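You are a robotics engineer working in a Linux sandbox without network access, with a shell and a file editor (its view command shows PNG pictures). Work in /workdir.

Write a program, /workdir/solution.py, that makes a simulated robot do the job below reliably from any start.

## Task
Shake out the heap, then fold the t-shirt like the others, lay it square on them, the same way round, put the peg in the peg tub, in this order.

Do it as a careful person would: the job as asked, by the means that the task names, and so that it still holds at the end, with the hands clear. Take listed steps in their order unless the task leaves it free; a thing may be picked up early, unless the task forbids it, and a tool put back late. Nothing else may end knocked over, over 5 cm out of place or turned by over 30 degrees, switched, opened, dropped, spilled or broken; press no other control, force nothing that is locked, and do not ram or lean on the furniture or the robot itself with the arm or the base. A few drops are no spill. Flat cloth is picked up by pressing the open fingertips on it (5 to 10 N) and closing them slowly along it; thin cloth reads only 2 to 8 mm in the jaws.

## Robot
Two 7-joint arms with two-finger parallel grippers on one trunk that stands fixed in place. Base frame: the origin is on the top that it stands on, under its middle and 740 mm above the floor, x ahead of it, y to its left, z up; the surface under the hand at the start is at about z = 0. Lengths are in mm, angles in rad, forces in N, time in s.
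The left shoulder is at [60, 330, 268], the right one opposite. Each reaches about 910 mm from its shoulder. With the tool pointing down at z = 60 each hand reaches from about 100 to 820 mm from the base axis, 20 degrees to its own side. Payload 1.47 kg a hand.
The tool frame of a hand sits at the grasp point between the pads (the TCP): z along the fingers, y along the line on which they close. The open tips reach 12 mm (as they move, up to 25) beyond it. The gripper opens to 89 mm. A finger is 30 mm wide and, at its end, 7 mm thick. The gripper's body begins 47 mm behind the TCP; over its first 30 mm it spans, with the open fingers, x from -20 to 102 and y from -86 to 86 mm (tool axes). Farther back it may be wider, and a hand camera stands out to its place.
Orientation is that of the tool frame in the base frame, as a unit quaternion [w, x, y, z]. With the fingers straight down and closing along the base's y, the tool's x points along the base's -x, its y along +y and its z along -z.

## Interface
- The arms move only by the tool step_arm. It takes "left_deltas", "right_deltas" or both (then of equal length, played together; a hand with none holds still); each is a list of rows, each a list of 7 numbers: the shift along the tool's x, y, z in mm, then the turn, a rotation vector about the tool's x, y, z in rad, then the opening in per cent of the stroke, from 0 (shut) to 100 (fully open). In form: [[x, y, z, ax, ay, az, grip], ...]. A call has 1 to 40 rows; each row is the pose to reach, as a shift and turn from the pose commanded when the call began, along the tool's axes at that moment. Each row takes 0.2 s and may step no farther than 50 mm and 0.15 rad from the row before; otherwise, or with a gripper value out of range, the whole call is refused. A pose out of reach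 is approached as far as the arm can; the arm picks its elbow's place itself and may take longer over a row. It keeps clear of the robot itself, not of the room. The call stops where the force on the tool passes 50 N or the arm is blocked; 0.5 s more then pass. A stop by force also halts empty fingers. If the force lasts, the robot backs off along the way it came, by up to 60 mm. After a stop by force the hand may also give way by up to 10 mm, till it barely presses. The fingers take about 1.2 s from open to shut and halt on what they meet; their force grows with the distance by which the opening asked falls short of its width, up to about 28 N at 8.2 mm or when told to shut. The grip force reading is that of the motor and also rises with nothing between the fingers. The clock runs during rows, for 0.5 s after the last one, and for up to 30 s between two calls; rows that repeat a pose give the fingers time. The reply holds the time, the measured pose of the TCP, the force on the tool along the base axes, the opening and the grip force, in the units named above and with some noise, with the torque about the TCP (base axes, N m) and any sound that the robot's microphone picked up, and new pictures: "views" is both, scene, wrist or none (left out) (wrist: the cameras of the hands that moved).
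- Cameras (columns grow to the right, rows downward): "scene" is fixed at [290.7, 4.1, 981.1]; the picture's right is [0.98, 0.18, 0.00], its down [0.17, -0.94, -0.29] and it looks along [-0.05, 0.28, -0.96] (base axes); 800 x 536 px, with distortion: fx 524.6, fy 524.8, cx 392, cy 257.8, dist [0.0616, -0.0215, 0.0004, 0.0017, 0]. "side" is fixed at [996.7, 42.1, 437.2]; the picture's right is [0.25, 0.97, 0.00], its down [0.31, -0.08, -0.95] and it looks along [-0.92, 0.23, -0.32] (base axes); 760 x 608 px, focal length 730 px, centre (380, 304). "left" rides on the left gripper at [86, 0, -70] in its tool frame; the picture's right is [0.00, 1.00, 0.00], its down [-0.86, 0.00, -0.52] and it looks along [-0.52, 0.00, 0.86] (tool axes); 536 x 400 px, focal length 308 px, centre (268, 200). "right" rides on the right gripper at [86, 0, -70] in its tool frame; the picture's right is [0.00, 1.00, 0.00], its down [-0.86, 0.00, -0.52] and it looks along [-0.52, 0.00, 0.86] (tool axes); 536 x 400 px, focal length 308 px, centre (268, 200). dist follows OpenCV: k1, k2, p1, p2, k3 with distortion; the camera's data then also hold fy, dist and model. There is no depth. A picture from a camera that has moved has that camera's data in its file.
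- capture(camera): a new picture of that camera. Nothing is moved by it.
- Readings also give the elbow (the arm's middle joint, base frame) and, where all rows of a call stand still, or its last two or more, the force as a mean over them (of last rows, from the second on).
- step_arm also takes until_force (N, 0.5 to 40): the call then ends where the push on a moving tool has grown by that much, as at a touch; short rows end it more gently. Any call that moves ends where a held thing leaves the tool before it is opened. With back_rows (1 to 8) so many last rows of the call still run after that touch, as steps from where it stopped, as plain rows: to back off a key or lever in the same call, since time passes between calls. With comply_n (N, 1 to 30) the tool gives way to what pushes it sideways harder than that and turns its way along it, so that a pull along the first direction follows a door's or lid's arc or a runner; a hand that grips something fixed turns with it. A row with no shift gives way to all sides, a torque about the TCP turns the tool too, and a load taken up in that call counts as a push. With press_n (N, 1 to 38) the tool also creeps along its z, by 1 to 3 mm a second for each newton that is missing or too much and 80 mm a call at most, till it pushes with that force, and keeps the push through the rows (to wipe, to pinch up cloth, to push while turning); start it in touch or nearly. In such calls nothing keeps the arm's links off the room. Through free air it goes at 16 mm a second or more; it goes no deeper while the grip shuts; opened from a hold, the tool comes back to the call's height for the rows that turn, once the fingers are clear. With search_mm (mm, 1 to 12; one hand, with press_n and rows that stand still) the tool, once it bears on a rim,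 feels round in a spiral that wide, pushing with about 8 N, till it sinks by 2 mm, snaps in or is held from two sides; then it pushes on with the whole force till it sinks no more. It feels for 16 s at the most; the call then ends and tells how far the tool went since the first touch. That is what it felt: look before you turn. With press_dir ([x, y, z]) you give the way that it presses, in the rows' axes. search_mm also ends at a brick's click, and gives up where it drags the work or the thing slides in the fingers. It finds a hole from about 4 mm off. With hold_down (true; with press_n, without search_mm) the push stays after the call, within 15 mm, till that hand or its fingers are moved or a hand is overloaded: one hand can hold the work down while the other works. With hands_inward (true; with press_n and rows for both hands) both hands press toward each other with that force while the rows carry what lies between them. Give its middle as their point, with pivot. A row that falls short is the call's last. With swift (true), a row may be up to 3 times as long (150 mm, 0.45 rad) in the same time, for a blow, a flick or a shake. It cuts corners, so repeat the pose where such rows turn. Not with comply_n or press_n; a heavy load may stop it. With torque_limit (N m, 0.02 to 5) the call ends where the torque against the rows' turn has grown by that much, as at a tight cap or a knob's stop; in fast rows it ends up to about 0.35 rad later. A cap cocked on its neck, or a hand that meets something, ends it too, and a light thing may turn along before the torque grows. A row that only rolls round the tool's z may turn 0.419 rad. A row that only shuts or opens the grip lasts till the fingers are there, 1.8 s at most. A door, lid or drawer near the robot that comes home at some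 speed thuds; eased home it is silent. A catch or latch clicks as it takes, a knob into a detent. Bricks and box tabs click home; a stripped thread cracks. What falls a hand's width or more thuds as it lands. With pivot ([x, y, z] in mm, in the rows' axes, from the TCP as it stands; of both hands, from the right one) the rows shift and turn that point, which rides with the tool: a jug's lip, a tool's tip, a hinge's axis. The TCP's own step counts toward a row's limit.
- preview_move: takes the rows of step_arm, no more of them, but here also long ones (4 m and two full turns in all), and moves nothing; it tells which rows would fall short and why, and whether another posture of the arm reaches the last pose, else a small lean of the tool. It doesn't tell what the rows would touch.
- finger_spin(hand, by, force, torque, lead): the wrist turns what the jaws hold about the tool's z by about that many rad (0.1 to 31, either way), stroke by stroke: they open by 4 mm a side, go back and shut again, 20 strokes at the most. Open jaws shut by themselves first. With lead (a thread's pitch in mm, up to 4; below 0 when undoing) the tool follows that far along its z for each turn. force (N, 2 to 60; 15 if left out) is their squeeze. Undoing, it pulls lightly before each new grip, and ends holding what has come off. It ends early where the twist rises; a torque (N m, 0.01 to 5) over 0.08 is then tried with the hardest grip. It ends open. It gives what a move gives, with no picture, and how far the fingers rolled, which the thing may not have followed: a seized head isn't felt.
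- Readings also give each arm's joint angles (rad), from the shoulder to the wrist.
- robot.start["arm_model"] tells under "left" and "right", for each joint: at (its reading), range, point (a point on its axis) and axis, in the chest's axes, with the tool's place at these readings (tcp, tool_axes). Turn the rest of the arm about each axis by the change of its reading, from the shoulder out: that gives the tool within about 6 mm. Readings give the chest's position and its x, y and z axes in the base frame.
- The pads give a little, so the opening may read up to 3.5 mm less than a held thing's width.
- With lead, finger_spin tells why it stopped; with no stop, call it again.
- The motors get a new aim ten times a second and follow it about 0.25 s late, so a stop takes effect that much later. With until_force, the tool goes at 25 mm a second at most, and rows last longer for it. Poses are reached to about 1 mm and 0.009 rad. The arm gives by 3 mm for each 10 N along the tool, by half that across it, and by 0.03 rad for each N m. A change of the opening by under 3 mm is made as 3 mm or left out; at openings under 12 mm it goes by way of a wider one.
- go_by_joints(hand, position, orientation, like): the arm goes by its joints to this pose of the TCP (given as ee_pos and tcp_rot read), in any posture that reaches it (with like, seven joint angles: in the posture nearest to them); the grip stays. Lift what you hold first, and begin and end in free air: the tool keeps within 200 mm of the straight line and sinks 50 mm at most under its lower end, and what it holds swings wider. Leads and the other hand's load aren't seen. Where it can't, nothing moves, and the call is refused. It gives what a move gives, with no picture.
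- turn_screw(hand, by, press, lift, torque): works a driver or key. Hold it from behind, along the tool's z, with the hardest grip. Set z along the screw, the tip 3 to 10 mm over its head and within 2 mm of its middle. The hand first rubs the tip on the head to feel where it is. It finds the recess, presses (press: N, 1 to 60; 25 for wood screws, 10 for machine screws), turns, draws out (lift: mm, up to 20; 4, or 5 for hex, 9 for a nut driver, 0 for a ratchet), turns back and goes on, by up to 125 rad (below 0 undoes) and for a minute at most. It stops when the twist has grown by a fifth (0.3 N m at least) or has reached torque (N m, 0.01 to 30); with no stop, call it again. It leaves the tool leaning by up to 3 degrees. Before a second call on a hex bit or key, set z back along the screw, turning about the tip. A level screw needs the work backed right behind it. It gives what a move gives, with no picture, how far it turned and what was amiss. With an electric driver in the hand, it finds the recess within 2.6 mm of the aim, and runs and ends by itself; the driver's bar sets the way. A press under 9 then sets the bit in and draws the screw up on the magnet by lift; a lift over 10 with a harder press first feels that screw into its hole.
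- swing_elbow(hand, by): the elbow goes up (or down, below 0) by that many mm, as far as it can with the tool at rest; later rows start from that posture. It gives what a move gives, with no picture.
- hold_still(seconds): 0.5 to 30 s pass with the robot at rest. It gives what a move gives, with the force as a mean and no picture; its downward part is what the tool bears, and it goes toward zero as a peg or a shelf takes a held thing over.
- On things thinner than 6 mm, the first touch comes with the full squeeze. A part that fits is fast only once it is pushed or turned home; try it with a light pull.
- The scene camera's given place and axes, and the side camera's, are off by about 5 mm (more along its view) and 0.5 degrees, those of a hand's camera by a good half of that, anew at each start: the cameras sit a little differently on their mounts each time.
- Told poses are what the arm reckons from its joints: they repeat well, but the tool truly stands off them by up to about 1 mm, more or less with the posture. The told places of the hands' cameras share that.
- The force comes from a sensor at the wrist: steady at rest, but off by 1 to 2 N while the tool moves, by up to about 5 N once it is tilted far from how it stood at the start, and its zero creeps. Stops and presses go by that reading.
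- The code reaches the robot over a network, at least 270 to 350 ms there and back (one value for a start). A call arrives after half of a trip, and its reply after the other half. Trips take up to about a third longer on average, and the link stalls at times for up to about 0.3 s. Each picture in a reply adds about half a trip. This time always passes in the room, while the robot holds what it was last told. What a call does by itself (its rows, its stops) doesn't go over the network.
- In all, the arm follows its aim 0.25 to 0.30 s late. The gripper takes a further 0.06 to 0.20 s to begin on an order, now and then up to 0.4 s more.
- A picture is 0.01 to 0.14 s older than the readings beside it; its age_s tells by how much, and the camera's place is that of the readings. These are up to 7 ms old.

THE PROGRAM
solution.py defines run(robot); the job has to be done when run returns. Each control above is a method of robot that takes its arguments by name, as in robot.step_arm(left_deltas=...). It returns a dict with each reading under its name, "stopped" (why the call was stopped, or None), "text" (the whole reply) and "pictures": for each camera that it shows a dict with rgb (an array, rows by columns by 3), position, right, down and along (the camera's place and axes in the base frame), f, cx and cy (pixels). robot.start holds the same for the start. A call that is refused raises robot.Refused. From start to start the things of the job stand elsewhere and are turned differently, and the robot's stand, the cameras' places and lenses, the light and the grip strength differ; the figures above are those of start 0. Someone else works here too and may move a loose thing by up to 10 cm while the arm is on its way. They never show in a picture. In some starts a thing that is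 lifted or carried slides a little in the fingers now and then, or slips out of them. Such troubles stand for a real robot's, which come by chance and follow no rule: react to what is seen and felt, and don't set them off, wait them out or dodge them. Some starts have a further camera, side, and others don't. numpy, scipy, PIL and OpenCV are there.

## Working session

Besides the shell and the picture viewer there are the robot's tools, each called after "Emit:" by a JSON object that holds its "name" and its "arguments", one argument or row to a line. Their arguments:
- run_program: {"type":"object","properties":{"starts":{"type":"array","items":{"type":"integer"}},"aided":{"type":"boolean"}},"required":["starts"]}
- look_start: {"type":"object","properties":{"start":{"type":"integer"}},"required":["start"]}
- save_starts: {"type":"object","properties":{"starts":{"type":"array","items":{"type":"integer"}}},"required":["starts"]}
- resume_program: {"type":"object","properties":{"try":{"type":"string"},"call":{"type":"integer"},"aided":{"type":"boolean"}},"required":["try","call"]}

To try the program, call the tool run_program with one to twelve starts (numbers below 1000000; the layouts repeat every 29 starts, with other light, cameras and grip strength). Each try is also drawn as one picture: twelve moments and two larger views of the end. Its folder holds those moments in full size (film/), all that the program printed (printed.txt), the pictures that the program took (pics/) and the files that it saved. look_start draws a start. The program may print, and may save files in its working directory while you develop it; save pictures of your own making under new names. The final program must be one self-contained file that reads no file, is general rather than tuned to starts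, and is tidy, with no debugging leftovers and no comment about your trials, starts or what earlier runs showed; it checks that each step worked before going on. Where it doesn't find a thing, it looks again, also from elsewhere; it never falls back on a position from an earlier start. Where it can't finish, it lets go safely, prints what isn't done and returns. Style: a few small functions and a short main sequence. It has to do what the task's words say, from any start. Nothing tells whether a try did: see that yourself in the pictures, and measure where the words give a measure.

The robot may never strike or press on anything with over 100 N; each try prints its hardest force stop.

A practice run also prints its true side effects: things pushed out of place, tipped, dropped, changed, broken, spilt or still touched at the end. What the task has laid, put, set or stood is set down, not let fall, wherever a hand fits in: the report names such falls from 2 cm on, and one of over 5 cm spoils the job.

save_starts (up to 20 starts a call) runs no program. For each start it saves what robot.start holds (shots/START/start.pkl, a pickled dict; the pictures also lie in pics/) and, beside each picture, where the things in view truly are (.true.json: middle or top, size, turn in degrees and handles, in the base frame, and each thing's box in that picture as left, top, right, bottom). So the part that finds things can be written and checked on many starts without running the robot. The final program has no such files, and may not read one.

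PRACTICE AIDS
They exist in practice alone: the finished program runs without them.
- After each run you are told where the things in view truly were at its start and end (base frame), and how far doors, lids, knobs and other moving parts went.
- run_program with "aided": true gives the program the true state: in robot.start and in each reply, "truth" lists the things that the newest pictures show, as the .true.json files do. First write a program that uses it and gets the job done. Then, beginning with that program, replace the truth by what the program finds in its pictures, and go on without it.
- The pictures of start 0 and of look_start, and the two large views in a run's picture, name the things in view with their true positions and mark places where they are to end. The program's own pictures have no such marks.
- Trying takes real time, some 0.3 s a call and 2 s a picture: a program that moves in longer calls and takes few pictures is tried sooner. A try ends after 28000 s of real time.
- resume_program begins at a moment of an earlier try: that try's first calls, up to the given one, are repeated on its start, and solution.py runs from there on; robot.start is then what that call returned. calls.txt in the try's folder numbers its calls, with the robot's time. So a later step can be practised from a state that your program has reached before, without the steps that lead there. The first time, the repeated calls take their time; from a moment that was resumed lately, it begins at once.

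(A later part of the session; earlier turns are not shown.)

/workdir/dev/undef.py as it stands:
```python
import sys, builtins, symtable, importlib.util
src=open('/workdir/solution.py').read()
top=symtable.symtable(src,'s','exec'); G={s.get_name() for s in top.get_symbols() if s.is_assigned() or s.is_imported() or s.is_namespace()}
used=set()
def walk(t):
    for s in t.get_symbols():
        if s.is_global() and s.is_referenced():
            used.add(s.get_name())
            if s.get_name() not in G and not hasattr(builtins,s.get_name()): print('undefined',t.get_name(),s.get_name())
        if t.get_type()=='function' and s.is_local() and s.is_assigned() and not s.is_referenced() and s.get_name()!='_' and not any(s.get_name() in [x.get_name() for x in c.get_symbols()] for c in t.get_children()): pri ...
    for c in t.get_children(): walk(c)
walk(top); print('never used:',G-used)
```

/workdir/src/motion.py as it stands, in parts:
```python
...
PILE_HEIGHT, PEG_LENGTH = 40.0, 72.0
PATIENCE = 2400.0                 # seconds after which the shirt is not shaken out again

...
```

```bash
cd /workdir && cat src/job.py; cat build.sh
```

```text
# ---------------------------------------------------------------- the table

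#          height of its outline, least area, camera height for a good look
THINGS = {"shirt": (3, 9000, 540), "pile": (38, 17000, 360), "tub": (48, 7500, 360), "peg": (10, 550, 360)}


class Table:
    """Where the things were last seen and where there is room."""

    def __init__(self, arms):
        self.arms, self.wood, self.seen, self.top = arms, {}, {}, None

    def sight(self, camera):
        picture = self.arms.robot.capture(camera=camera)["pictures"][camera]
        if camera not in self.wood:
            self.wood[camera] = wood_colour(picture)
        return Sight(picture, self.wood[camera])

    def view(self, hand, p):
        self.arms.travel({hand: p})
        return self.sight(hand)

    def survey(self, x=370):
        """Looks over the whole table with both hands' cameras and the fixed one."""
        sights = []
        for hand in HANDS:
            self.arms.park(OTHER[hand])
            sights += [self.view(hand, view_pose(np.array([x, SIDE[hand] * y]), 520, SIDE[hand] * np.pi / 2)) for y in (150, 430)]
        sights.append(self.sight("scene"))
        self.top = ndimage.binary_opening(np.any([s.mask("table", 0) for s in sights], axis=0), iterations=4)
        for kind, (z, least, _) in THINGS.items():
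            mask = max((largest(s.mask(kind, z)) for s in sights), key=area)
            if area(mask) > least / 2:
                self.seen[kind] = mask

    def look(self, xy, height, offset=(0.0, 0.0)):
        """A picture from above xy; slanted only where no arm gets there."""
        def cost(way):
            camera = way[0][:2] + rotation(way[0]).apply(CAMERA - [0, 0, TIP])[:2]
            wrist = way[0][:2] + WRIST * way[0][4:6]
            cramped = max(350 - min(norm(wrist - shoulder) for shoulder in SHOULDER.values()), 0)
            return 0.3 * norm(camera - xy - offset) + 0.6 * cramped + norm(wrist - np.clip(wrist, *WRIST_ROOM))
        hand, way = self.arms.choose([[view_pose(xy, height, a, offset - slant * height * unit(a))]
                                      for a in np.arange(-10, 11) * np.pi / 8 for slant in (0, 0.2, 0.4)], cost)
        return self.view(hand, way[0])

    def find(self, kind, z=None, height=None):
        """A picture with the thing in its middle, and the thing's patch on the table."""
        z, least, height = z or THINGS[kind][0], THINGS[kind][1], height or THINGS[kind][2]
        for attempt in range(5):
            if kind not in self.seen:
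                self.survey(370 + 30 * attempt)
                continue
            aim = middle(self.seen.pop(kind))
            sight = self.look(aim, height)
            mask = largest(sight.mask(kind, z))
            if area(mask) > least / 3:
                self.seen[kind] = mask
                if area(mask) > least and norm(middle(mask) - aim) < 35:
                    return sight, mask
        raise Trouble(f"the {kind} was not found")

    def expect(self, kind, xy):
        self.seen[kind] = norm(GRID - xy) < 80

    def gap(self):
        """A map of the distance to the nearest thing but the shirt."""
        things = np.any([np.zeros_like(self.top)] + [self.seen[kind] for kind in self.seen.keys() - {"shirt"}], axis=0)
        return CELL * (ndimage.distance_transform_edt(~things) - ndimage.distance_transform_edt(things))

    def room(self):
        """A map of how well cloth would lie there; below zero off the table or against a thing."""
        edge = CELL * (ndimage.distance_transform_edt(self.top) - ndimage.distance_transform_edt(~self.top))
        gap = self.gap()
        return np.min([edge, gap - 25, (gap - 15) / 3], axis=0)

    def place_for(self, shape, direction):
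        """Where to end a lay, as a frame along the drag, so that the half outline given lies clear and in reach."""
        half = np.concatenate([np.linspace(a, b, 5) for a, b in zip(shape, shape[1:])])
        covered = np.concatenate([half * [1, k] for k in np.linspace(-1, 1, 7)])
        ends = np.moveaxis(np.mgrid[160:700:8, -160:280:8], 0, -1).reshape(-1, 1, 2)
        room, options = self.room(), []
        for turn in np.linspace(-0.45, 0.45, 7):
            frame = Frame((0, 0), direction + turn)
            clear = np.minimum(room[cells(ends + frame.world(covered))], 20)
            cost = 12 * abs(turn) - clear.min(axis=1) - 4 * clear.mean(axis=1) + 0.03 * abs(ends[:, 0, 1])
            for hand in HANDS:
                side = SIDE[hand] * np.cos(direction) * BODY_WIDTH / 2
                places = ends + frame.world([(0, side), (half[:, 0].min(), side)])
                far = norm(places - SHOULDER[hand])
                cost += (0.0008 * np.maximum(280 - far, 0) ** 2 + 0.15 * np.maximum(far - 560, 0)
                         + 0.5 * np.maximum(150 - places[..., 0], 0)).sum(axis=1)
            options.append((cost.min(), Frame(ends[cost.argmin(), 0], frame.angle)))
        return min(options, key=lambda option: option[0])[1]


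# ---------------------------------------------------------------- shaking out

# Half outlines of the laid shirt, from where the hands end: held by its hem, and by other corners
BY_HEM = np.array([(18, 0), (18, 126), (-165, 126), (-168, 165), (-232, 192), (-270, 105), (-310, 45), (-310, 0)])
BY_TIPS = np.array([(5, 0), (5, 190), (-45, 170), (-50, 130), (-255, 135), (-255, 0)])


def both(frame, along, z, span, lean=0.0):
    """Both hands side by side across the frame's axis, with their cameras outward."""
    across = wrap(frame.angle, np.pi) + np.pi / 2
    return {h: pose(frame.world((along, 0)) + SIDE[h] * span / 2 * unit(across), z,
                    across - np.pi * (h == "right"), 0, lean * frame.axes[0]) for h in HANDS}


def in_turn(*steps):
    return {h: [step[h] for step in steps] for h in steps[0]}


def pinch_poses(points):
    """A pinch for each hand at two points, closing across the line between them."""
    right, left = sorted(points, key=lambda xy: xy[1])
    across = angle_of(left - right)
    return {"left": pose(left, 0, across, 40), "right": pose(right, 0, across - np.pi, 40)}


def spread(arms, table, points, shape, direction):
    """Lifts the shirt at two points, pulls it taut, shakes it and drags it flat; gives the places of letting go."""
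    end, length = table.place_for(shape, direction), 22 - shape[:, 0].min()
    poses = pinch_poses(points)
    if not arms.pinch(poses):
        raise Trouble("a corner was not caught")
    aloft, high, span = end.moved((-0.45 * length, 0)), length + 100, norm(points[0] - points[1]) - 10
    lifted = {h: changed(p, (0, 0, 110), 0) for h, p in poses.items()}
    arms.go(in_turn(lifted, both(aloft, 0, high, span)), rest=1)
    arms.move(in_turn(both(aloft, 0, high, SLEEVE_SPAN)), step=4, until_force=1.6)
    span = norm(arms.now("left")[:2] - arms.now("right")[:2]) - 6
    if not arms.holding(*HANDS):
        raise Trouble("the shirt slipped out of a hand")
    arms.go(in_turn(both(aloft, 0, high, span - 15)))
    beats = [(30, 60), (30, 60), (-30, -50), (-30, -50)] * 2 + [(0, 0)] * 3
    arms.play(in_turn(*[{h: changed(arms.now(h), (dx, 0, dz)) for h in HANDS} for dx, dz in beats]), swift=True)
    lean = 0.4 * max(np.cos(end.angle), 0)
    last = both(end, 0, 15, min(span, SLEEVE_SPAN - 55))
    arms.go(in_turn(both(aloft, 0, high, span)), rest=2)
    arms.go(in_turn(both(end, 20 - length, length + 40, span, lean), both(end, -length, length, span, lean),
                    both(end, -70, 85, span), last), step=35)
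    arms.release(*HANDS, sweep=(*35 * end.axes[0], -7) if shape is BY_HEM else (0, 0, 0))
    return np.array([p[:2] for p in last.values()])


def slide(arms, start, end, top):
    """Presses the open fingers lightly on the cloth and takes it along the table from one frame to another."""
    turn = wrap(end.angle - start.angle)
    turns = (turn, turn - 2 * np.pi * np.sign(turn))
    hand, (first, last) = arms.choose([[pose(start.origin, 0, h, 100), pose(end.origin, 0, h + t, 100)]
                                       for h in headings(start.angle + np.pi / 2) for t in turns])
    arms.travel({hand: changed(first, (0, 0, 160))})
    arms.go({hand: [changed(first, (0, 0, top))]})
    arms.move({hand: [changed(first, (0, 0, -12))]}, step=8, until_force=2)
    arms.move({hand: [changed(last, (0, 0, arms.now(hand)[2]))]}, step=15, press_n=4)
    arms.go({hand: [changed(arms.now(hand), (0, 0, 150))]})


def choose_tips(table, mask, used):
    """Two corners to lift a crumpled shirt by, other than those just let go."""
    centre = middle(mask)
    height = max(400, 1.6 * np.ptp(GRID[mask], axis=0).max())
    masks = [largest(table.look(centre, min(height, 540), 130 * unit(a)).mask("shirt", 3)) for a in np.arange(4) * np.pi / 2]
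    masks = [m for m in masks if area(m) > 0.6 * area(mask)]
    for pair in tip_pairs(masks if len(masks) > 2 else [mask] * 2):
        if norm(pair[0] - pair[1]) > 165 and not (norm(pair[:, None] - used).min(axis=1) < 90).all():
            return [inside_corner(mask, tip, 14) for tip in pair]
    raise Trouble("no corners to take the shirt by")


def is_flat(body, mask):
    u, v = body.local(GRID[mask]).T
    width = np.diff(edges(body, mask, np.arange(30, 160, 20))).min()
    return (width > BODY_WIDTH - 15 and u.max() > BODY_LENGTH - 18 and min(v.max(), -v.min()) > BODY_WIDTH / 2 + 22
            and abs(np.cos(body.angle)) > 0.8)


def front_is_up(sight, body, mask):
    """Of a shirt with its top turned over, the flap shows the other side; with no flap to see, it is a guess."""
    length = body.local(GRID[mask])[:, 0].max()
    if length > BODY_LENGTH - 25:
        return neckline(sight, body.moved((length, 0)).turned(np.pi), 4)[0] > 0.55
    return not any(neckline(sight, body.moved((u, 0)), 8)[0] > 0.8 for u in np.arange(60, length - 80, 25))


def bring_clear(arms, table, mask, crowded):
    """Takes the shirt toward the free middle of the table, away from the crowded place."""
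    start, centre = deepest(mask), table.place_for(BY_TIPS, 0.0).world((-125, 0))
    if table.gap()[cells(start)] < 40:
        hand, (p,) = arms.choose([[pose(start, 0, h, 50)] for h in headings(0.0)])
        if arms.pinch({hand: p}, thickness=PILE_HEIGHT + 12):
            arms.go({hand: [changed(p, (0, 0, 380), 0)]})
        let_go(arms, table)
    else:
        end = start + centre - middle(mask) + 40 * unit(angle_of(centre - crowded))
        slide(arms, Frame(start, 0), Frame(end, 0), 60)
    table.expect("shirt", centre)


def shake_out(arms, table):
    """Ends with the shirt flat on its front; gives the frame of its body and its patch."""
    used, hem_lays, failures = np.zeros((1, 2)), 0, 0
    while arms.reply["t"] < PATIENCE:
        sight, mask = table.find("shirt")
        hem, gap = find_hem(mask), table.gap()
        try:
            if middle(mask)[0] < 200 or gap[cells(deepest(mask))] < 40 or failures > 1:
                failures = 0
                bring_clear(arms, table, mask, middle(mask))
                continue
            if hem is not None:
                edge = Frame(hem.mean(axis=0), angle_of(hem[1] - hem[0]) + np.pi / 2)
                body = body_frame(mask, edge)
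                flat, front = is_flat(body, mask), front_is_up(sight, body, mask)
                if len(used) > 1 and flat and not front and gap[mask].min() > 22:
                    return body, mask
            # Held off its side seams, a hem never gives a flat shirt: then other corners get a turn
            if hem is not None and (flat or hem_lays < 2):
                points, shape = hem + np.array([(10, -5), (10, 5)]) @ edge.axes, BY_HEM
                direction = 0.0 if front == (np.cos(edge.angle) > 0) else np.pi
            else:
                points, shape, direction = choose_tips(table, mask, used), BY_TIPS, 0.0
            room, tightest = min((min(gap[cells(p[:2])], norm(p[:2] - SHOULDER[OTHER[h]]) - 200), tuple(p[:2]))
                                 for h, p in pinch_poses(points).items())
            if room < 40:
                bring_clear(arms, table, mask, tightest)
            else:
                used, failures = spread(arms, table, points, shape, direction), 0
                hem_lays = hem_lays + 1 if shape is BY_HEM else 0
        except Trouble as trouble:
            print("Trying again:", trouble)
            failures += 1
            let_go(arms, table)
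    raise Trouble("the shirt would not lie flat")


def let_go(arms, table):
    """Lays whatever hangs from the hands on the free part of the table and takes them away."""
    holding = [h for h in HANDS if arms.holding(h)]
    for hand in set(HANDS) - set(holding):
        if arms.now(hand)[2] < 100:
            arms.release(hand)
        arms.park(hand)
    if holding and max(arms.now(h)[2] for h in holding) > 40:
        end = table.place_for(BY_TIPS, 0.0)
        span = norm(arms.now("left")[:2] - arms.now("right")[:2]) * (len(holding) - 1)
        ways = in_turn(both(end, -240, 340, span), both(end, -50, 25, span))
        arms.move({h: ways[h] for h in holding})
    if holding:
        arms.release(*holding)


# ---------------------------------------------------------------- folding

def headings(closing):
    """All the headings at which the fingers close along that direction."""
    return wrap(closing, np.pi) + np.pi * np.arange(-1.5, 2)


def arch(start, end, low):
    """Shares of the way, places along it and heights at which an edge goes over without dragging the rest."""
    return [(k, start + (end - start) * k, (0.45 * abs(end - start) + 8) * (1 - abs(2 * k - 1) ** 1.5) + low * k)
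            for k in np.linspace(0, 1, 9)]


def turn_over(arms, ways, opening, direction):
    """Pinches the cloth at the first poses, takes it through the others and strokes its end flat."""
    for _ in range(3):
        if arms.pinch({h: changed(way[0], grip=opening) for h, way in ways.items()}):
            arms.move({h: way[1:] for h, way in ways.items()}, step=25)
            return arms.release(*ways, opening=24, sweep=(*25 * direction, 0))
        arms.release(*ways, opening=opening)
    raise Trouble("an edge was not caught")


def fold_in(arms, edge, depth):
    """Folds an edge over with one hand, along a line that deep in the cloth; the frame points inward."""
    hand, way = arms.choose([[pose(edge.world((s, 0)), z, heading, 0, 0.5 * k * edge.axes[0])
                              for k, s, z in arch(8, 2 * depth - 17, 18)] for heading in headings(edge.angle)])
    turn_over(arms, {hand: way}, 30, edge.axes[0])


def fold_sides(arms, table, body, mask):
    """Folds in each side: hem corner, sleeve, and whatever is still out; gives the strip's frame and patch."""
    for side in (1, -1):
        for first, last in ((27, 43), (150, BODY_LENGTH), (0, BODY_LENGTH)):
            u, v = body.local(GRID[mask]).T * [[1], [side]]
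            out = (first < u) & (u < last) & (v > 100)
            if out.sum() > 30:
                station = u[out & (v > v[out].max() - 40)].mean()
                edge = v[abs(u - station) < 8].max()
                fold_in(arms, body.moved((station, side * edge)).turned(-side * np.pi / 2), 0.95 * edge - 60)
                mask = table.find("shirt", z=8)[1]
    return body_frame(mask, body), mask


def fold_in_half(arms, table, body, mask):
    """Takes the hem up to the collar with both hands."""
    length, span = body.local(GRID[mask])[:, 0].max(), max(np.ptp(edges(body, mask, [15])) - 44, 84)
    lean = np.clip((WRIST_ROOM[1][0] + 50 - body.world((length, 0))[0]) / WRIST, 0, 0.5) * max(np.cos(body.angle), 0)
    turn_over(arms, in_turn(*[both(body, s, z, span, k * lean) for k, s, z in arch(10, length - 37, 28)]), 38, body.axes[0])
    return find_packet(table, body.moved((0.75 * length, 0)).turned(np.pi))


def find_packet(table, rough, z=22):
    """The folded shirt's frame, pointing to its fold as the rough one does, and its length and width."""
    table.expect("shirt", rough.origin)
    frame, size = rectangle(table.find("shirt", z=z, height=380 + z)[1])
    turns = int(np.round(wrap(rough.angle - frame.angle) / (np.pi / 2)))
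    return frame.turned(turns * np.pi / 2), np.roll(size, turns)


def check(what, mask, frame, size, slack):
    if (np.array(untidiness(mask, frame, size)) > slack * NEAT).any():
        raise Trouble(f"{what} is not neat")


# ---------------------------------------------------------------- onto the pile

# A hanging packet is laid down through these places: along it from its middle, and above the surface
LAYING = ((-92, 195), (-92, 165), (-72, 130), (-44, 97), (-14, 67), (20, 39), (52, 15), (65, 7))


def flip_onto(arms, packet, size, target, height):
    """Lifts the packet by its fold with both hands and lays it down turned over, collar up."""
    span = size[1] - 50
    lift = [both(packet, size[0] / 2 - back, z, span) for back, z in ((10, 0), (30, 85), (110, 225))]
    lay = [both(target, s, height + z, span, 0.7 if height else 0.4) for s, z in LAYING]
    if not arms.pinch({h: changed(p, grip=50) for h, p in lift[0].items()}, thickness=4):
        raise Trouble("the folded shirt was not caught")
    arms.go(in_turn(*lift[1:], lay[0]), step=30, rest=3)
    arms.go(in_turn(*lay[1:]), step=20)
    arms.release(*HANDS)


def drag_up(arms, packet, size, pile):
    """Draws the packet by its fold from the table before the pile up onto it, with one hand."""
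    fold = packet.world((size[0] / 2 - 18, 0))
    start = pile.local(fold)[0]
    steps = ((start + 5, 45, 0.15), (start + 28, 90, 0.3), (-35, 95, 0.4), (15, 72, 0.5), (56, 53, 0.6))
    hand, way = arms.choose([[pose(fold, 0, heading, 65)]
                             + [pose(pile.world((s, 0)), z, heading + wrap(pile.angle - packet.angle), 0, -lean * pile.axes[0])
                                for s, z, lean in steps] for heading in headings(packet.angle)])
    if not arms.pinch({hand: way[0]}, thickness=4):
        raise Trouble("the folded shirt was not caught")
    arms.go({hand: way[1:]}, step=15)
    arms.release(hand)


def stack(arms, table, packet, size):
    """Lays the packet on the pile, collar up and the same way round."""
    if np.cos(packet.angle) > 0:
        turned = Frame(packet.world((120, 0)), np.pi)
        slide(arms, packet, turned, 20)
        packet, size = find_packet(table, turned)
    pile, pile_size, _ = folded_shirt(*table.find("pile"), PILE_HEIGHT)
    if max(norm(pile.origin - shoulder) for shoulder in SHOULDER.values()) < 800:
        flip_onto(arms, packet, size, pile, PILE_HEIGHT)
    else:
        flip_onto(arms, packet, size, Frame(packet.origin, 0.0), 0)
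        before = pile.moved((-(size[0] + pile_size[0]) / 2 - 50, 0))
        slide(arms, find_packet(table, Frame(packet.origin, 0.0))[0], before, 20)
        drag_up(arms, *find_packet(table, before), pile)
    return pile


def fold_onto_pile(arms, table, body, mask, slack):
    """One go at the flat shirt; slack scales the limits of the checks."""
    strip, mask = fold_sides(arms, table, body, mask)
    check("the strip", mask, strip.moved((STRIP[0] / 2, 0)), STRIP, 1.8 * slack)
    packet, size = fold_in_half(arms, table, strip, mask)
    check("the packet", table.seen["shirt"], packet, FOLDED - 5, 1.4 * slack)
    pile = stack(arms, table, packet, size)
    table.expect("shirt", pile.origin)
    sight, mask = table.find("shirt", z=PILE_HEIGHT + 10, height=430)
    check("the shirt on the pile", mask, pile, FOLDED, slack)
    laid, size, (shows, aside) = folded_shirt(sight, mask, PILE_HEIGHT + 22)
    aside = pile.local(laid.world((-size[0] / 2, aside)))[1]
    if shows < 0.8 or abs(aside) > 28 * slack or abs(wrap(laid.angle - pile.angle)) > 0.2:
        raise Trouble("the collar is not in the middle on top, like the others")
    if area(largest(sight.mask("pile", PILE_HEIGHT))) > 4000:
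        raise Trouble("the shirt does not cover the pile")


def put_shirt(arms, table):
    table.survey()
    for slack in (0.8, 0.85, 0.9, 1, 1):
        body, mask = shake_out(arms, table)
        try:
            return fold_onto_pile(arms, table, body, mask, slack)
        except Trouble as trouble:
            print("Starting over:", trouble)
            let_go(arms, table)
    raise Trouble("it does not lie neatly on the pile")


# ---------------------------------------------------------------- the peg

def crosswise(mask):
    """The frame across the middle of a long patch."""
    points = GRID[mask] - GRID[mask].mean(axis=0)
    return Frame(GRID[mask].mean(axis=0), angle_of(np.linalg.svd(points, full_matrices=False)[2][1]))


def carry_peg(arms, table, peg, tub):
    hand, (grasp, lower) = arms.choose([[pose(peg.origin, 2, h, 55), pose(tub.origin, 0, h + wrap(tub.angle - h, np.pi / 2), 0)]
                                        for h in headings(peg.angle)])
    arms.travel({hand: changed(grasp, (0, 0, 160))})
    arms.go({hand: [changed(grasp, (0, 0, 100)), changed(grasp, (0, 0, 35))]}, rest=2)
    if area(table.sight(hand).mask("peg", 10) & (abs(peg.local(GRID)) < (16, 45)).all(axis=-1)) < 600:
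        raise Trouble("the peg is no longer where it was")
    arms.move({hand: [changed(grasp, (0, 0, 24)), grasp]}, step=8, until_force=8)
    arms.move({hand: [changed(arms.now(hand), grip=0)]}, rest=2)
    if not 10 < arms.width(hand) < 26:
        raise Trouble("the peg was not caught")
    held = arms.now(hand)
    lifted, over = fitted(hand, changed(held, (0, 0, 88))), changed(lower, (0, 0, 90))
    over[4:6], lower[4:6] = lifted[4:6], held[4:6] / 2
    lower[2] = held[2] + 4 + PEG_LENGTH / 2 * norm(lower[4:6])
    if not arms.move({hand: [lifted, over]}, step=30):
        if not arms.holding(hand):
            raise Trouble("the peg slipped out of the fingers")
        arms.move({hand: [lifted]}, step=30)
        lower = held
    arms.move({hand: [lower]}, step=8, until_force=4)
    arms.release(hand, opening=38)


def put_peg(arms, table):
    for _ in range(6):
        sight, mask = table.find("tub")
        tub, peg = rectangle(mask)[0], largest(sight.mask("peg", 10))
        if area(peg) > 400 and abs(tub.local(GRID[peg])).max() < 56:
            return
        try:
            carry_peg(arms, table, crosswise(table.find("peg")[1]), tub)
        except Trouble as trouble:
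            print("Trying again:", trouble)
            for hand in HANDS:
                if arms.now(hand)[2] < 100:
                    arms.release(hand, opening=55)
    raise Trouble("the peg is not in its tub")


def run(robot):
    arms = Arms(robot)
    table = Table(arms)
    for step, task in ((put_shirt, "folding the t-shirt onto the pile"), (put_peg, "putting the peg in its tub")):
        try:
            step(arms, table)
        except (Trouble, ValueError) as trouble:
            print(f"Not done: {task} ({trouble})")
            let_go(arms, table)
    arms.park(*HANDS)
#!/bin/sh
cd /workdir
if [ "$1" = final ]; then cat src/motion.py src/vision.py src/job.py > solution.py
else cat src/motion.py src/vision.py src/job.py $1 dev/dbg.py > solution.py; fi
python3 -c "import solution" && wc -l solution.py
```

```bash
cd /workdir && sed -i 's/^PATIENCE = 2400.0 /PATIENCE = 2000.0 /' src/motion.py && ./build.sh final && python3 dev/undef.py | grep -v unused; cp solution.py dev/final_v1.py; for n in $(seq 200 211); do echo -n "$n:$((n%29)) "; done; cat dev/ends.py
```

```text
890 solution.py
never used: {'run'}
200:26 201:27 202:28 203:0 204:1 205:2 206:3 207:4 208:5 209:6 210:7 211:8 import cv2,glob,sys,numpy as np
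ds=[f'runs/{sys.argv[1]}_start{s}' for s in sys.argv[2:]]
ims=[cv2.imread(d+'/film.png')[-460:] for d in ds]
cv2.imwrite('v/a.jpg',np.vstack(ims),[cv2.IMWRITE_JPEG_QUALITY,88])
```

Emit:
{"name": "run_program", "arguments": {
  "starts": [200,201,202,203,204,205,206,207,208,209,210,211]
}}

```text
start 200: the program ran to its end; ended at 659 s after 277 calls; force stops 0; side effects: none; picture: runs/053_start200/film.png
truly, at the start (base frame, mm): yellow t-shirt middle [378.0, 72.0, 32.0], its own corners (two of the hem, then the upper outer ends) [[433.0, 108.0, 2.0], [394.0, 93.0, 2.0], [299.0, 121.0, 4.0], [414.0, -20.0, 1.0]], the middle of its top edge [298.0, 27.0, 9.0], 25% lying open; peg middle [461.0, 428.0, 8.0], turned 62.0 degrees; peg tub top [271.0, 456.0, 4.0], turned 94.0 degrees; peg tub middle [271.0, 456.0, 25.0], turned 94.0 degrees; folded teal t-shirt middle [439.0, -221.0, 30.0], turned 81.0 degrees; folded pink t-shirt middle [431.0, -216.0, 10.0], turned 79.0 degrees
truly, at the end (base frame, mm): yellow t-shirt middle [448.0, -223.0, 55.0], its own corners (two of the hem, then the upper outer ends) [[370.0, -282.0, 42.0], [391.0, -168.0, 50.0], [434.0, -252.0, 58.0], [442.0, -197.0, 52.0]], the middle of its top edge [359.0, -194.0, 42.0], 28% lying open; peg middle [273.0, 456.0, 12.0], turned 93.0 degrees; peg tub top [271.0, 456.0, 4.0], turned 94.0 degrees; folded teal t-shirt middle [439.0, -222.0, 30.0], turned 82.0 degrees; peg tub middle [271.0, 456.0, 25.0], turned 94.0 degrees; folded pink t-shirt middle [431.0, -217.0, 10.0], turned 79.0 degrees

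start 201: the program ran to its end; ended at 415 s after 178 calls; force stops 0; side effects: none; picture: runs/053_start201/film.png
truly, at the start (base frame, mm): yellow t-shirt middle [378.0, 72.0, 32.0], its own corners (two of the hem, then the upper outer ends) [[433.0, 108.0, 2.0], [394.0, 93.0, 2.0], [299.0, 121.0, 4.0], [414.0, -20.0, 1.0]], the middle of its top edge [298.0, 27.0, 9.0], 25% lying open; peg middle [464.0, 369.0, 8.0], turned 29.0 degrees; peg tub top [327.0, 424.0, 4.0], turned 115.0 degrees; peg tub middle [327.0, 424.0, 25.0], turned 115.0 degrees; folded teal t-shirt middle [425.0, -281.0, 30.0], turned 96.0 degrees
truly, at the end (base frame, mm): yellow t-shirt middle [430.0, -279.0, 56.0], its own corners (two of the hem, then the upper outer ends) [[379.0, -324.0, 44.0], [378.0, -246.0, 53.0], [417.0, -307.0, 63.0], [430.0, -275.0, 52.0]], the middle of its top edge [337.0, -282.0, 40.0], 29% lying open; peg middle [327.0, 424.0, 12.0], turned 26.0 degrees; peg tub top [327.0, 424.0, 4.0], turned 115.0 degrees; folded teal t-shirt middle [426.0, -282.0, 30.0], turned 96.0 degrees; peg tub middle [327.0, 424.0, 25.0], turned 115.0 degrees; folded pink t-shirt middle [416.0, -289.0, 10.0], turned 94.0 degrees

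start 202: the program ran to its end; ended at 551 s after 226 calls; force stops 0; side effects: none; picture: runs/053_start202/film.png
truly, at the start (base frame, mm): yellow t-shirt middle [328.0, 122.0, 32.0], its own corners (two of the hem, then the upper outer ends) [[383.0, 158.0, 2.0], [344.0, 143.0, 2.0], [249.0, 171.0, 4.0], [364.0, 30.0, 1.0]], the middle of its top edge [248.0, 77.0, 9.0], 25% lying open; peg middle [426.0, 432.0, 8.0], turned 92.0 degrees; peg tub top [258.0, 468.0, 4.0], turned 74.0 degrees; peg tub middle [258.0, 468.0, 25.0], turned 74.0 degrees; folded teal t-shirt middle [418.0, -164.0, 30.0], turned 102.0 degrees; folded pink t-shirt middle [409.0, -175.0, 10.0], turned 99.0 degrees
truly, at the end (base frame, mm): yellow t-shirt middle [429.0, -160.0, 54.0], its own corners (two of the hem, then the upper outer ends) [[373.0, -213.0, 45.0], [364.0, -150.0, 47.0], [458.0, -175.0, 60.0], [433.0, -157.0, 52.0]], the middle of its top edge [325.0, -159.0, 40.0], 29% lying open; peg middle [259.0, 467.0, 12.0], turned 74.0 degrees; peg tub top [258.0, 468.0, 4.0], turned 74.0 degrees; peg tub middle [258.0, 468.0, 25.0], turned 74.0 degrees; folded teal t-shirt middle [418.0, -164.0, 30.0], turned 102.0 degrees; folded pink t-shirt middle [409.0, -175.0, 10.0], turned 99.0 degrees

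start 203: the program ran to its end; ended at 483 s after 198 calls; force stops 0; side effects: none; picture: runs/053_start203/film.png
truly, at the start (base frame, mm): yellow t-shirt middle [342.0, 98.0, 32.0], its own corners (two of the hem, then the upper outer ends) [[287.0, 62.0, 2.0], [326.0, 77.0, 2.0], [421.0, 48.0, 4.0], [306.0, 190.0, 1.0]], the middle of its top edge [422.0, 143.0, 9.0], 25% lying open; peg middle [388.0, 448.0, 8.0], turned -173.0 degrees; peg tub top [217.0, 509.0, 4.0], turned 90.0 degrees; peg tub middle [217.0, 509.0, 25.0], turned 90.0 degrees; folded teal t-shirt middle [354.0, -163.0, 30.0], turned 96.0 degrees; folded pink t-shirt middle [344.0, -171.0, 10.0], turned 94.0 degrees
truly, at the end (base frame, mm): yellow t-shirt middle [365.0, -166.0, 55.0], its own corners (two of the hem, then the upper outer ends) [[309.0, -254.0, 44.0], [303.0, -156.0, 49.0], [387.0, -176.0, 49.0], [359.0, -133.0, 54.0]], the middle of its top edge [272.0, -183.0, 42.0], 28% lying open; peg middle [217.0, 509.0, 12.0], turned 180.0 degrees; peg tub top [217.0, 509.0, 4.0], turned 90.0 degrees; folded teal t-shirt middle [355.0, -163.0, 30.0], turned 96.0 degrees; folded pink t-shirt middle [345.0, -170.0, 10.0], turned 93.0 degrees; peg tub middle [217.0, 509.0, 25.0], turned 90.0 degrees
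Trying again: the peg is no longer where it was

start 204: the program ran to its end; ended at 442 s after 184 calls; force stops 0; side effects: none; picture: runs/053_start204/film.png
truly, at the start (base frame, mm): yellow t-shirt middle [342.0, 98.0, 32.0], its own corners (two of the hem, then the upper outer ends) [[287.0, 62.0, 2.0], [326.0, 77.0, 2.0], [421.0, 48.0, 4.0], [306.0, 190.0, 1.0]], the middle of its top edge [422.0, 143.0, 9.0], 25% lying open; peg middle [413.0, 447.0, 8.0], turned -132.0 degrees; peg tub top [250.0, 490.0, 4.0], turned 91.0 degrees; peg tub middle [250.0, 490.0, 25.0], turned 91.0 degrees; folded teal t-shirt middle [366.0, -183.0, 30.0], turned 72.0 degrees; folded pink t-shirt middle [357.0, -177.0, 10.0], turned 69.0 degrees
truly, at the end (base frame, mm): yellow t-shirt middle [376.0, -189.0, 54.0], its own corners (two of the hem, then the upper outer ends) [[294.0, -191.0, 46.0], [328.0, -149.0, 50.0], [382.0, -221.0, 54.0], [378.0, -159.0, 57.0]], the middle of its top edge [282.0, -164.0, 42.0], 28% lying open; peg middle [251.0, 491.0, 12.0], turned -88.0 degrees; peg tub top [250.0, 490.0, 4.0], turned 91.0 degrees; folded teal t-shirt middle [366.0, -184.0, 30.0], turned 72.0 degrees; peg tub middle [250.0, 490.0, 25.0], turned 91.0 degrees; folded pink t-shirt middle [357.0, -177.0, 10.0], turned 69.0 degrees

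start 205: the program ran to its end; ended at 450 s after 187 calls; force stops 0; side effects: none; picture: runs/053_start205/film.png
truly, at the start (base frame, mm): yellow t-shirt middle [342.0, 98.0, 32.0], its own corners (two of the hem, then the upper outer ends) [[287.0, 62.0, 2.0], [326.0, 77.0, 2.0], [421.0, 48.0, 4.0], [306.0, 190.0, 1.0]], the middle of its top edge [422.0, 143.0, 9.0], 25% lying open; peg middle [401.0, 465.0, 8.0], turned 155.0 degrees; peg tub top [269.0, 509.0, 4.0], turned 86.0 degrees; folded teal t-shirt middle [407.0, -210.0, 30.0], turned 61.0 degrees; folded pink t-shirt middle [399.0, -209.0, 10.0], turned 58.0 degrees; peg tub middle [269.0, 509.0, 25.0], turned 86.0 degrees
truly, at the end (base frame, mm): yellow t-shirt middle [429.0, -217.0, 53.0], its own corners (two of the hem, then the upper outer ends) [[351.0, -215.0, 49.0], [394.0, -143.0, 43.0], [425.0, -244.0, 54.0], [442.0, -192.0, 50.0]], the middle of its top edge [349.0, -153.0, 42.0], 29% lying open; peg middle [270.0, 510.0, 12.0], turned 176.0 degrees; peg tub top [269.0, 509.0, 4.0], turned 86.0 degrees; folded teal t-shirt middle [411.0, -212.0, 30.0], turned 61.0 degrees; folded pink t-shirt middle [402.0, -210.0, 10.0], turned 58.0 degrees; peg tub middle [269.0, 509.0, 25.0], turned 86.0 degrees

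start 206: the program ran to its end; ended at 434 s after 184 calls; force stops 0; side effects: none; picture: runs/053_start206/film.png
truly, at the start (base frame, mm): yellow t-shirt middle [342.0, 98.0, 32.0], its own corners (two of the hem, then the upper outer ends) [[287.0, 62.0, 2.0], [326.0, 77.0, 2.0], [421.0, 48.0, 4.0], [306.0, 190.0, 1.0]], the middle of its top edge [422.0, 143.0, 9.0], 25% lying open; peg middle [402.0, 425.0, 8.0], turned -108.0 degrees; peg tub top [285.0, 460.0, 4.0], turned 90.0 degrees; folded teal t-shirt middle [343.0, -175.0, 30.0], turned 98.0 degrees; folded pink t-shirt middle [334.0, -185.0, 10.0], turned 96.0 degrees; peg tub middle [285.0, 460.0, 25.0], turned 90.0 degrees
truly, at the end (base frame, mm): yellow t-shirt middle [358.0, -176.0, 55.0], its own corners (two of the hem, then the upper outer ends) [[298.0, -201.0, 66.0], [276.0, -162.0, 46.0], [358.0, -194.0, 70.0], [328.0, -179.0, 64.0]], the middle of its top edge [270.0, -189.0, 46.0], 26% lying open; peg middle [283.0, 459.0, 12.0], turned -92.0 degrees; peg tub top [285.0, 460.0, 4.0], turned 90.0 degrees; peg tub middle [285.0, 460.0, 25.0], turned 90.0 degrees; folded teal t-shirt middle [343.0, -175.0, 30.0], turned 98.0 degrees; folded pink t-shirt middle [334.0, -184.0, 10.0], turned 95.0 degrees

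start 207: the program ran to its end; ended at 443 s after 183 calls; force stops 0; side effects: none; picture: runs/053_start207/film.png
truly, at the start (base frame, mm): yellow t-shirt middle [292.0, 148.0, 32.0], its own corners (two of the hem, then the upper outer ends) [[237.0, 112.0, 2.0], [276.0, 127.0, 2.0], [371.0, 98.0, 4.0], [256.0, 240.0, 1.0]], the middle of its top edge [372.0, 193.0, 9.0], 25% lying open; peg middle [384.0, 469.0, 8.0], turned 72.0 degrees; peg tub top [189.0, 532.0, 4.0], turned 90.0 degrees; folded teal t-shirt middle [283.0, -124.0, 30.0], turned 59.0 degrees; peg tub middle [189.0, 532.0, 25.0], turned 90.0 degrees; folded pink t-shirt middle [275.0, -123.0, 10.0], turned 57.0 degrees
truly, at the end (base frame, mm): yellow t-shirt middle [288.0, -126.0, 54.0], its own corners (two of the hem, then the upper outer ends) [[204.0, -125.0, 47.0], [240.0, -57.0, 45.0], [290.0, -160.0, 54.0], [296.0, -92.0, 56.0]], the middle of its top edge [213.0, -68.0, 40.0], 28% lying open; peg middle [191.0, 534.0, 12.0], turned 90.0 degrees; peg tub top [189.0, 532.0, 4.0], turned 90.0 degrees; peg tub middle [189.0, 532.0, 25.0], turned 90.0 degrees; folded teal t-shirt middle [284.0, -124.0, 30.0], turned 59.0 degrees; folded pink t-shirt middle [276.0, -123.0, 10.0], turned 56.0 degrees

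start 208: the program ran to its end; ended at 1566 s after 660 calls; force stops 0; side effects: none; picture: runs/053_start208/film.png
truly, at the start (base frame, mm): yellow t-shirt middle [278.0, 72.0, 32.0], its own corners (two of the hem, then the upper outer ends) [[333.0, 108.0, 2.0], [294.0, 93.0, 2.0], [199.0, 121.0, 4.0], [314.0, -20.0, 1.0]], the middle of its top edge [198.0, 27.0, 9.0], 25% lying open; peg middle [372.0, 420.0, 8.0], turned 90.0 degrees; peg tub top [217.0, 358.0, 4.0], turned 102.0 degrees; peg tub middle [217.0, 358.0, 25.0], turned 102.0 degrees
truly, at the end (base frame, mm): yellow t-shirt middle [279.0, -254.0, 55.0], its own corners (two of the hem, then the upper outer ends) [[222.0, -317.0, 52.0], [195.0, -271.0, 56.0], [292.0, -260.0, 64.0], [254.0, -255.0, 52.0]], the middle of its top edge [210.0, -309.0, 55.0], 27% lying open; peg middle [223.0, 356.0, 12.0], turned 102.0 degrees; peg tub top [221.0, 357.0, 4.0], turned 102.0 degrees; folded teal t-shirt middle [267.0, -258.0, 30.0], turned 125.0 degrees; peg tub middle [221.0, 357.0, 25.0], turned 102.0 degrees; folded pink t-shirt middle [266.0, -266.0, 10.0], turned 124.0 degrees
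Starting over: the packet is not neat
Starting over: the collar is not in the middle on top, like the others

start 209: the program ran to its end; ended at 890 s after 341 calls; force stops 0; side effects: none; picture: runs/053_start209/film.png
truly, at the start (base frame, mm): yellow t-shirt middle [328.0, 122.0, 32.0], its own corners (two of the hem, then the upper outer ends) [[383.0, 158.0, 2.0], [344.0, 143.0, 2.0], [249.0, 171.0, 4.0], [364.0, 30.0, 1.0]], the middle of its top edge [248.0, 77.0, 9.0], 25% lying open; peg middle [480.0, 417.0, 8.0], turned -108.0 degrees; peg tub top [285.0, 461.0, 4.0], turned 66.0 degrees; peg tub middle [285.0, 461.0, 25.0], turned 66.0 degrees; folded teal t-shirt middle [333.0, -168.0, 30.0], turned 54.0 degrees; folded pink t-shirt middle [325.0, -170.0, 10.0], turned 52.0 degrees
truly, at the end (base frame, mm): yellow t-shirt middle [338.0, -182.0, 55.0], its own corners (two of the hem, then the upper outer ends) [[251.0, -171.0, 45.0], [295.0, -123.0, 43.0], [328.0, -198.0, 64.0], [319.0, -226.0, 56.0]], the middle of its top edge [256.0, -128.0, 41.0], 28% lying open; peg middle [285.0, 462.0, 12.0], turned -113.0 degrees; peg tub top [284.0, 461.0, 4.0], turned 66.0 degrees; peg tub middle [284.0, 461.0, 25.0], turned 66.0 degrees; folded teal t-shirt middle [333.0, -169.0, 30.0], turned 55.0 degrees; folded pink t-shirt middle [325.0, -170.0, 10.0], turned 52.0 degrees
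Starting over: the collar is not in the middle on top, like the others

start 210: the program ran to its end; ended at 495 s after 208 calls; force stops 0; side effects: none; picture: runs/053_start210/film.png
truly, at the start (base frame, mm): yellow t-shirt middle [278.0, 72.0, 32.0], its own corners (two of the hem, then the upper outer ends) [[333.0, 108.0, 2.0], [294.0, 93.0, 2.0], [199.0, 121.0, 4.0], [314.0, -20.0, 1.0]], the middle of its top edge [198.0, 27.0, 9.0], 25% lying open; peg middle [362.0, 393.0, 8.0], turned 122.0 degrees; peg tub top [225.0, 392.0, 4.0], turned 109.0 degrees; peg tub middle [225.0, 392.0, 25.0], turned 109.0 degrees; folded teal t-shirt middle [313.0, -279.0, 30.0], turned 56.0 degrees; folded pink t-shirt middle [305.0, -280.0, 10.0], turned 54.0 degrees
truly, at the end (base frame, mm): yellow t-shirt middle [320.0, -281.0, 55.0], its own corners (two of the hem, then the upper outer ends) [[240.0, -307.0, 47.0], [294.0, -210.0, 47.0], [273.0, -287.0, 61.0], [310.0, -296.0, 45.0]], the middle of its top edge [234.0, -241.0, 42.0], 29% lying open; peg middle [225.0, 392.0, 12.0], turned 110.0 degrees; peg tub top [226.0, 393.0, 4.0], turned 109.0 degrees; folded teal t-shirt middle [313.0, -280.0, 30.0], turned 56.0 degrees; folded pink t-shirt middle [305.0, -280.0, 10.0], turned 54.0 degrees; peg tub middle [226.0, 393.0, 25.0], turned 109.0 degrees

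start 211: the program ran to its end; ended at 444 s after 185 calls; force stops 0; side effects: none; picture: runs/053_start211/film.png
truly, at the start (base frame, mm): yellow t-shirt middle [392.0, 48.0, 32.0], its own corners (two of the hem, then the upper outer ends) [[337.0, 12.0, 2.0], [376.0, 27.0, 2.0], [471.0, -2.0, 4.0], [356.0, 140.0, 1.0]], the middle of its top edge [472.0, 93.0, 9.0], 25% lying open; peg middle [464.0, 412.0, 8.0], turned 177.0 degrees; peg tub top [303.0, 341.0, 4.0], turned 76.0 degrees; peg tub middle [303.0, 341.0, 25.0], turned 76.0 degrees; folded teal t-shirt middle [416.0, -242.0, 30.0], turned 76.0 degrees; folded pink t-shirt middle [408.0, -235.0, 10.0], turned 74.0 degrees; washing basket middle [95.0, 568.0, 38.0], turned 12.0 degrees
truly, at the end (base frame, mm): yellow t-shirt middle [433.0, -243.0, 55.0], its own corners (two of the hem, then the upper outer ends) [[342.0, -266.0, 44.0], [363.0, -209.0, 52.0], [448.0, -274.0, 55.0], [437.0, -222.0, 55.0]], the middle of its top edge [348.0, -209.0, 43.0], 27% lying open; peg middle [300.0, 342.0, 12.0], turned 164.0 degrees; peg tub top [303.0, 341.0, 4.0], turned 76.0 degrees; folded teal t-shirt middle [416.0, -243.0, 30.0], turned 77.0 degrees; peg tub middle [303.0, 341.0, 25.0], turned 76.0 degrees; folded pink t-shirt middle [408.0, -236.0, 10.0], turned 74.0 degrees
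```

```bash
cd /workdir; python3 dev/ends.py 053 200 201 202 203 && cp v/a.jpg v/e1.jpg && python3 dev/ends.py 053 204 205 206 207 && cp v/a.jpg v/e2.jpg && python3 dev/ends.py 053 208 209 210 211 && cp v/a.jpg v/e3.jpg; ls runs/053_start200 runs/053_start200/pics | tail -30; cat dev/fin.py
```

```text
205_left.json
205_left.png
208_left.json
208_left.png
219_left.json
219_left.png
230_left.json
230_left.png
241_left.json
241_left.png
252_left.json
252_left.png
255_left.json
255_left.png
269_left.json
269_left.png
279_left.json
279_left.png
284_right.json
284_right.png
299_right.json
299_right.png
304_left.json
304_left.png
308_left.json
308_left.png
312_left.json
312_left.png
320_left.json
320_left.png
# fin.py RUN [starts]: per cycle: flat, strip, packet, on pile
exec(open('/workdir/dev/lib.py').read())
PX=int(os.environ.get('H',190)); rows=[]
def fr(l): x,y,a=map(float,re.search(r'F\((.*?)\)',l).group(1).split(',')); return Frame((x,y),np.radians(a))
dirs=[f'/workdir/runs/{sys.argv[1]}_start{s}/' for s in sys.argv[2:]] or sorted(glob.glob(f'/workdir/runs/{sys.argv[1]}_start*/'),key=lambda d:int(d.split('start')[1][:-1]))
for d in dirs:
    r=d.split('start')[1][:-1]; lines=open(d+'log.txt').read().split('\n')
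    caps=[l for l in lines if ' capture ' in l]
    fs=pics(d)[-len(caps):]
    wood={c:wood_colour(L([f for f in fs if c in f][0])) for c in ('left','right')}
    k=-1; C=[]; par=''; pend=False
    for l in lines:
        if l.startswith('PARAMS'): par=re.sub(r"[{}' A-Z_:]",'',l[7:])
        if l.startswith('>> shake_out'): M={'par':par,'lays':'','un':[],'end':'ok','col':''}; C.append(M)
        if ' capture ' in l: k+=1
        if not C: continue
        if l.startswith('>> spread'): M['lays']+='H' if '[18' in l else 'T'
        if l.startswith('>> bring_clear'): M['lays']+='c'
        if l.startswith('!! spread'): M['lays']+='!'
        if l.startswith('<< shake_out'): M[0]=(k,fr(l).moved((170,0)),6,200)
        if l.startswith('<< fold_sides'): M[1]=(k,fr(l).moved((170,0)),8,200)
        if l.startswith('<< fold_in_half'): M[2]=(k,fr(l).turned(np.pi),22,130)
        if l.startswith('<< stack'): pend=True; pile=fr(l)
        if l.startswith('== folded_shirt') and pend: M[3]=(k,pile.turned(np.pi),55,130); pend=False; M['col']=l.split(',')[-1][:-1]
        if l.startswith('== untidiness'): M['un'].append('/'.join(f'{float(v):.0f}' for i,v in enumerate(l[15:-1].split(','))))
        if l.startswith(('!! fold_onto_pile','!! shake_out')): M['end']=l[13:80]
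    for n,M in enumerate(C):
        ims=[]; T=f"{r:>4}.{n} {M['lays']:8} {M['par']}"
        for j in range(4):
            if j not in M: ims.append(np.zeros((PX,PX,3),np.uint8)); continue
            k,F,z,half=M[j]; p=L(fs[k]); s=Sight(p,wood['left' if 'left' in fs[k] else 'right']); m=largest(s.mask('shirt',z)); S=2*half/PX
            q=F.local(GRID[m])
            if j==1: T+=f" w{np.diff(edges(F,m,np.array([12,100,170,240,290])-170))[:,0].round().astype(int)}"
            if j>1 and len(q): T+=f" |u{q[:,0].min():.0f}..{q[:,0].max():.0f} v{q[:,1].min():.0f}..{q[:,1].max():.0f}"
            if j and os.environ.get('U'): T+=' ['+'/'.join(f'{x:.0f}' for x in untidiness(largest(s.mask('shirt',50)) if j==3 else m,F,np.array([STRIP,FOLDED-5,FOLDED][j-1])))+']'
            G=F.world(half-S*np.moveaxis(np.mgrid[:PX,:PX],0,-1)); im=rgbmap(p,z,G).copy()
            a,b=(89,81.5) if z>8 else (170,81)
            if j: cv2.rectangle(im,(int((half-b)/S),int((half-a)/S)),(int((half+b)/S),int((half+a)/S)),(255,0,0),1)
            cv2.putText(im,f'{r}.{n}',(3,14),0,.5,(0,0,255)); ims.append(im)
        print(T,*M['un'],M['col'],M['end'])
        if 0 in M: rows+=ims
sheet(rows,8)
```

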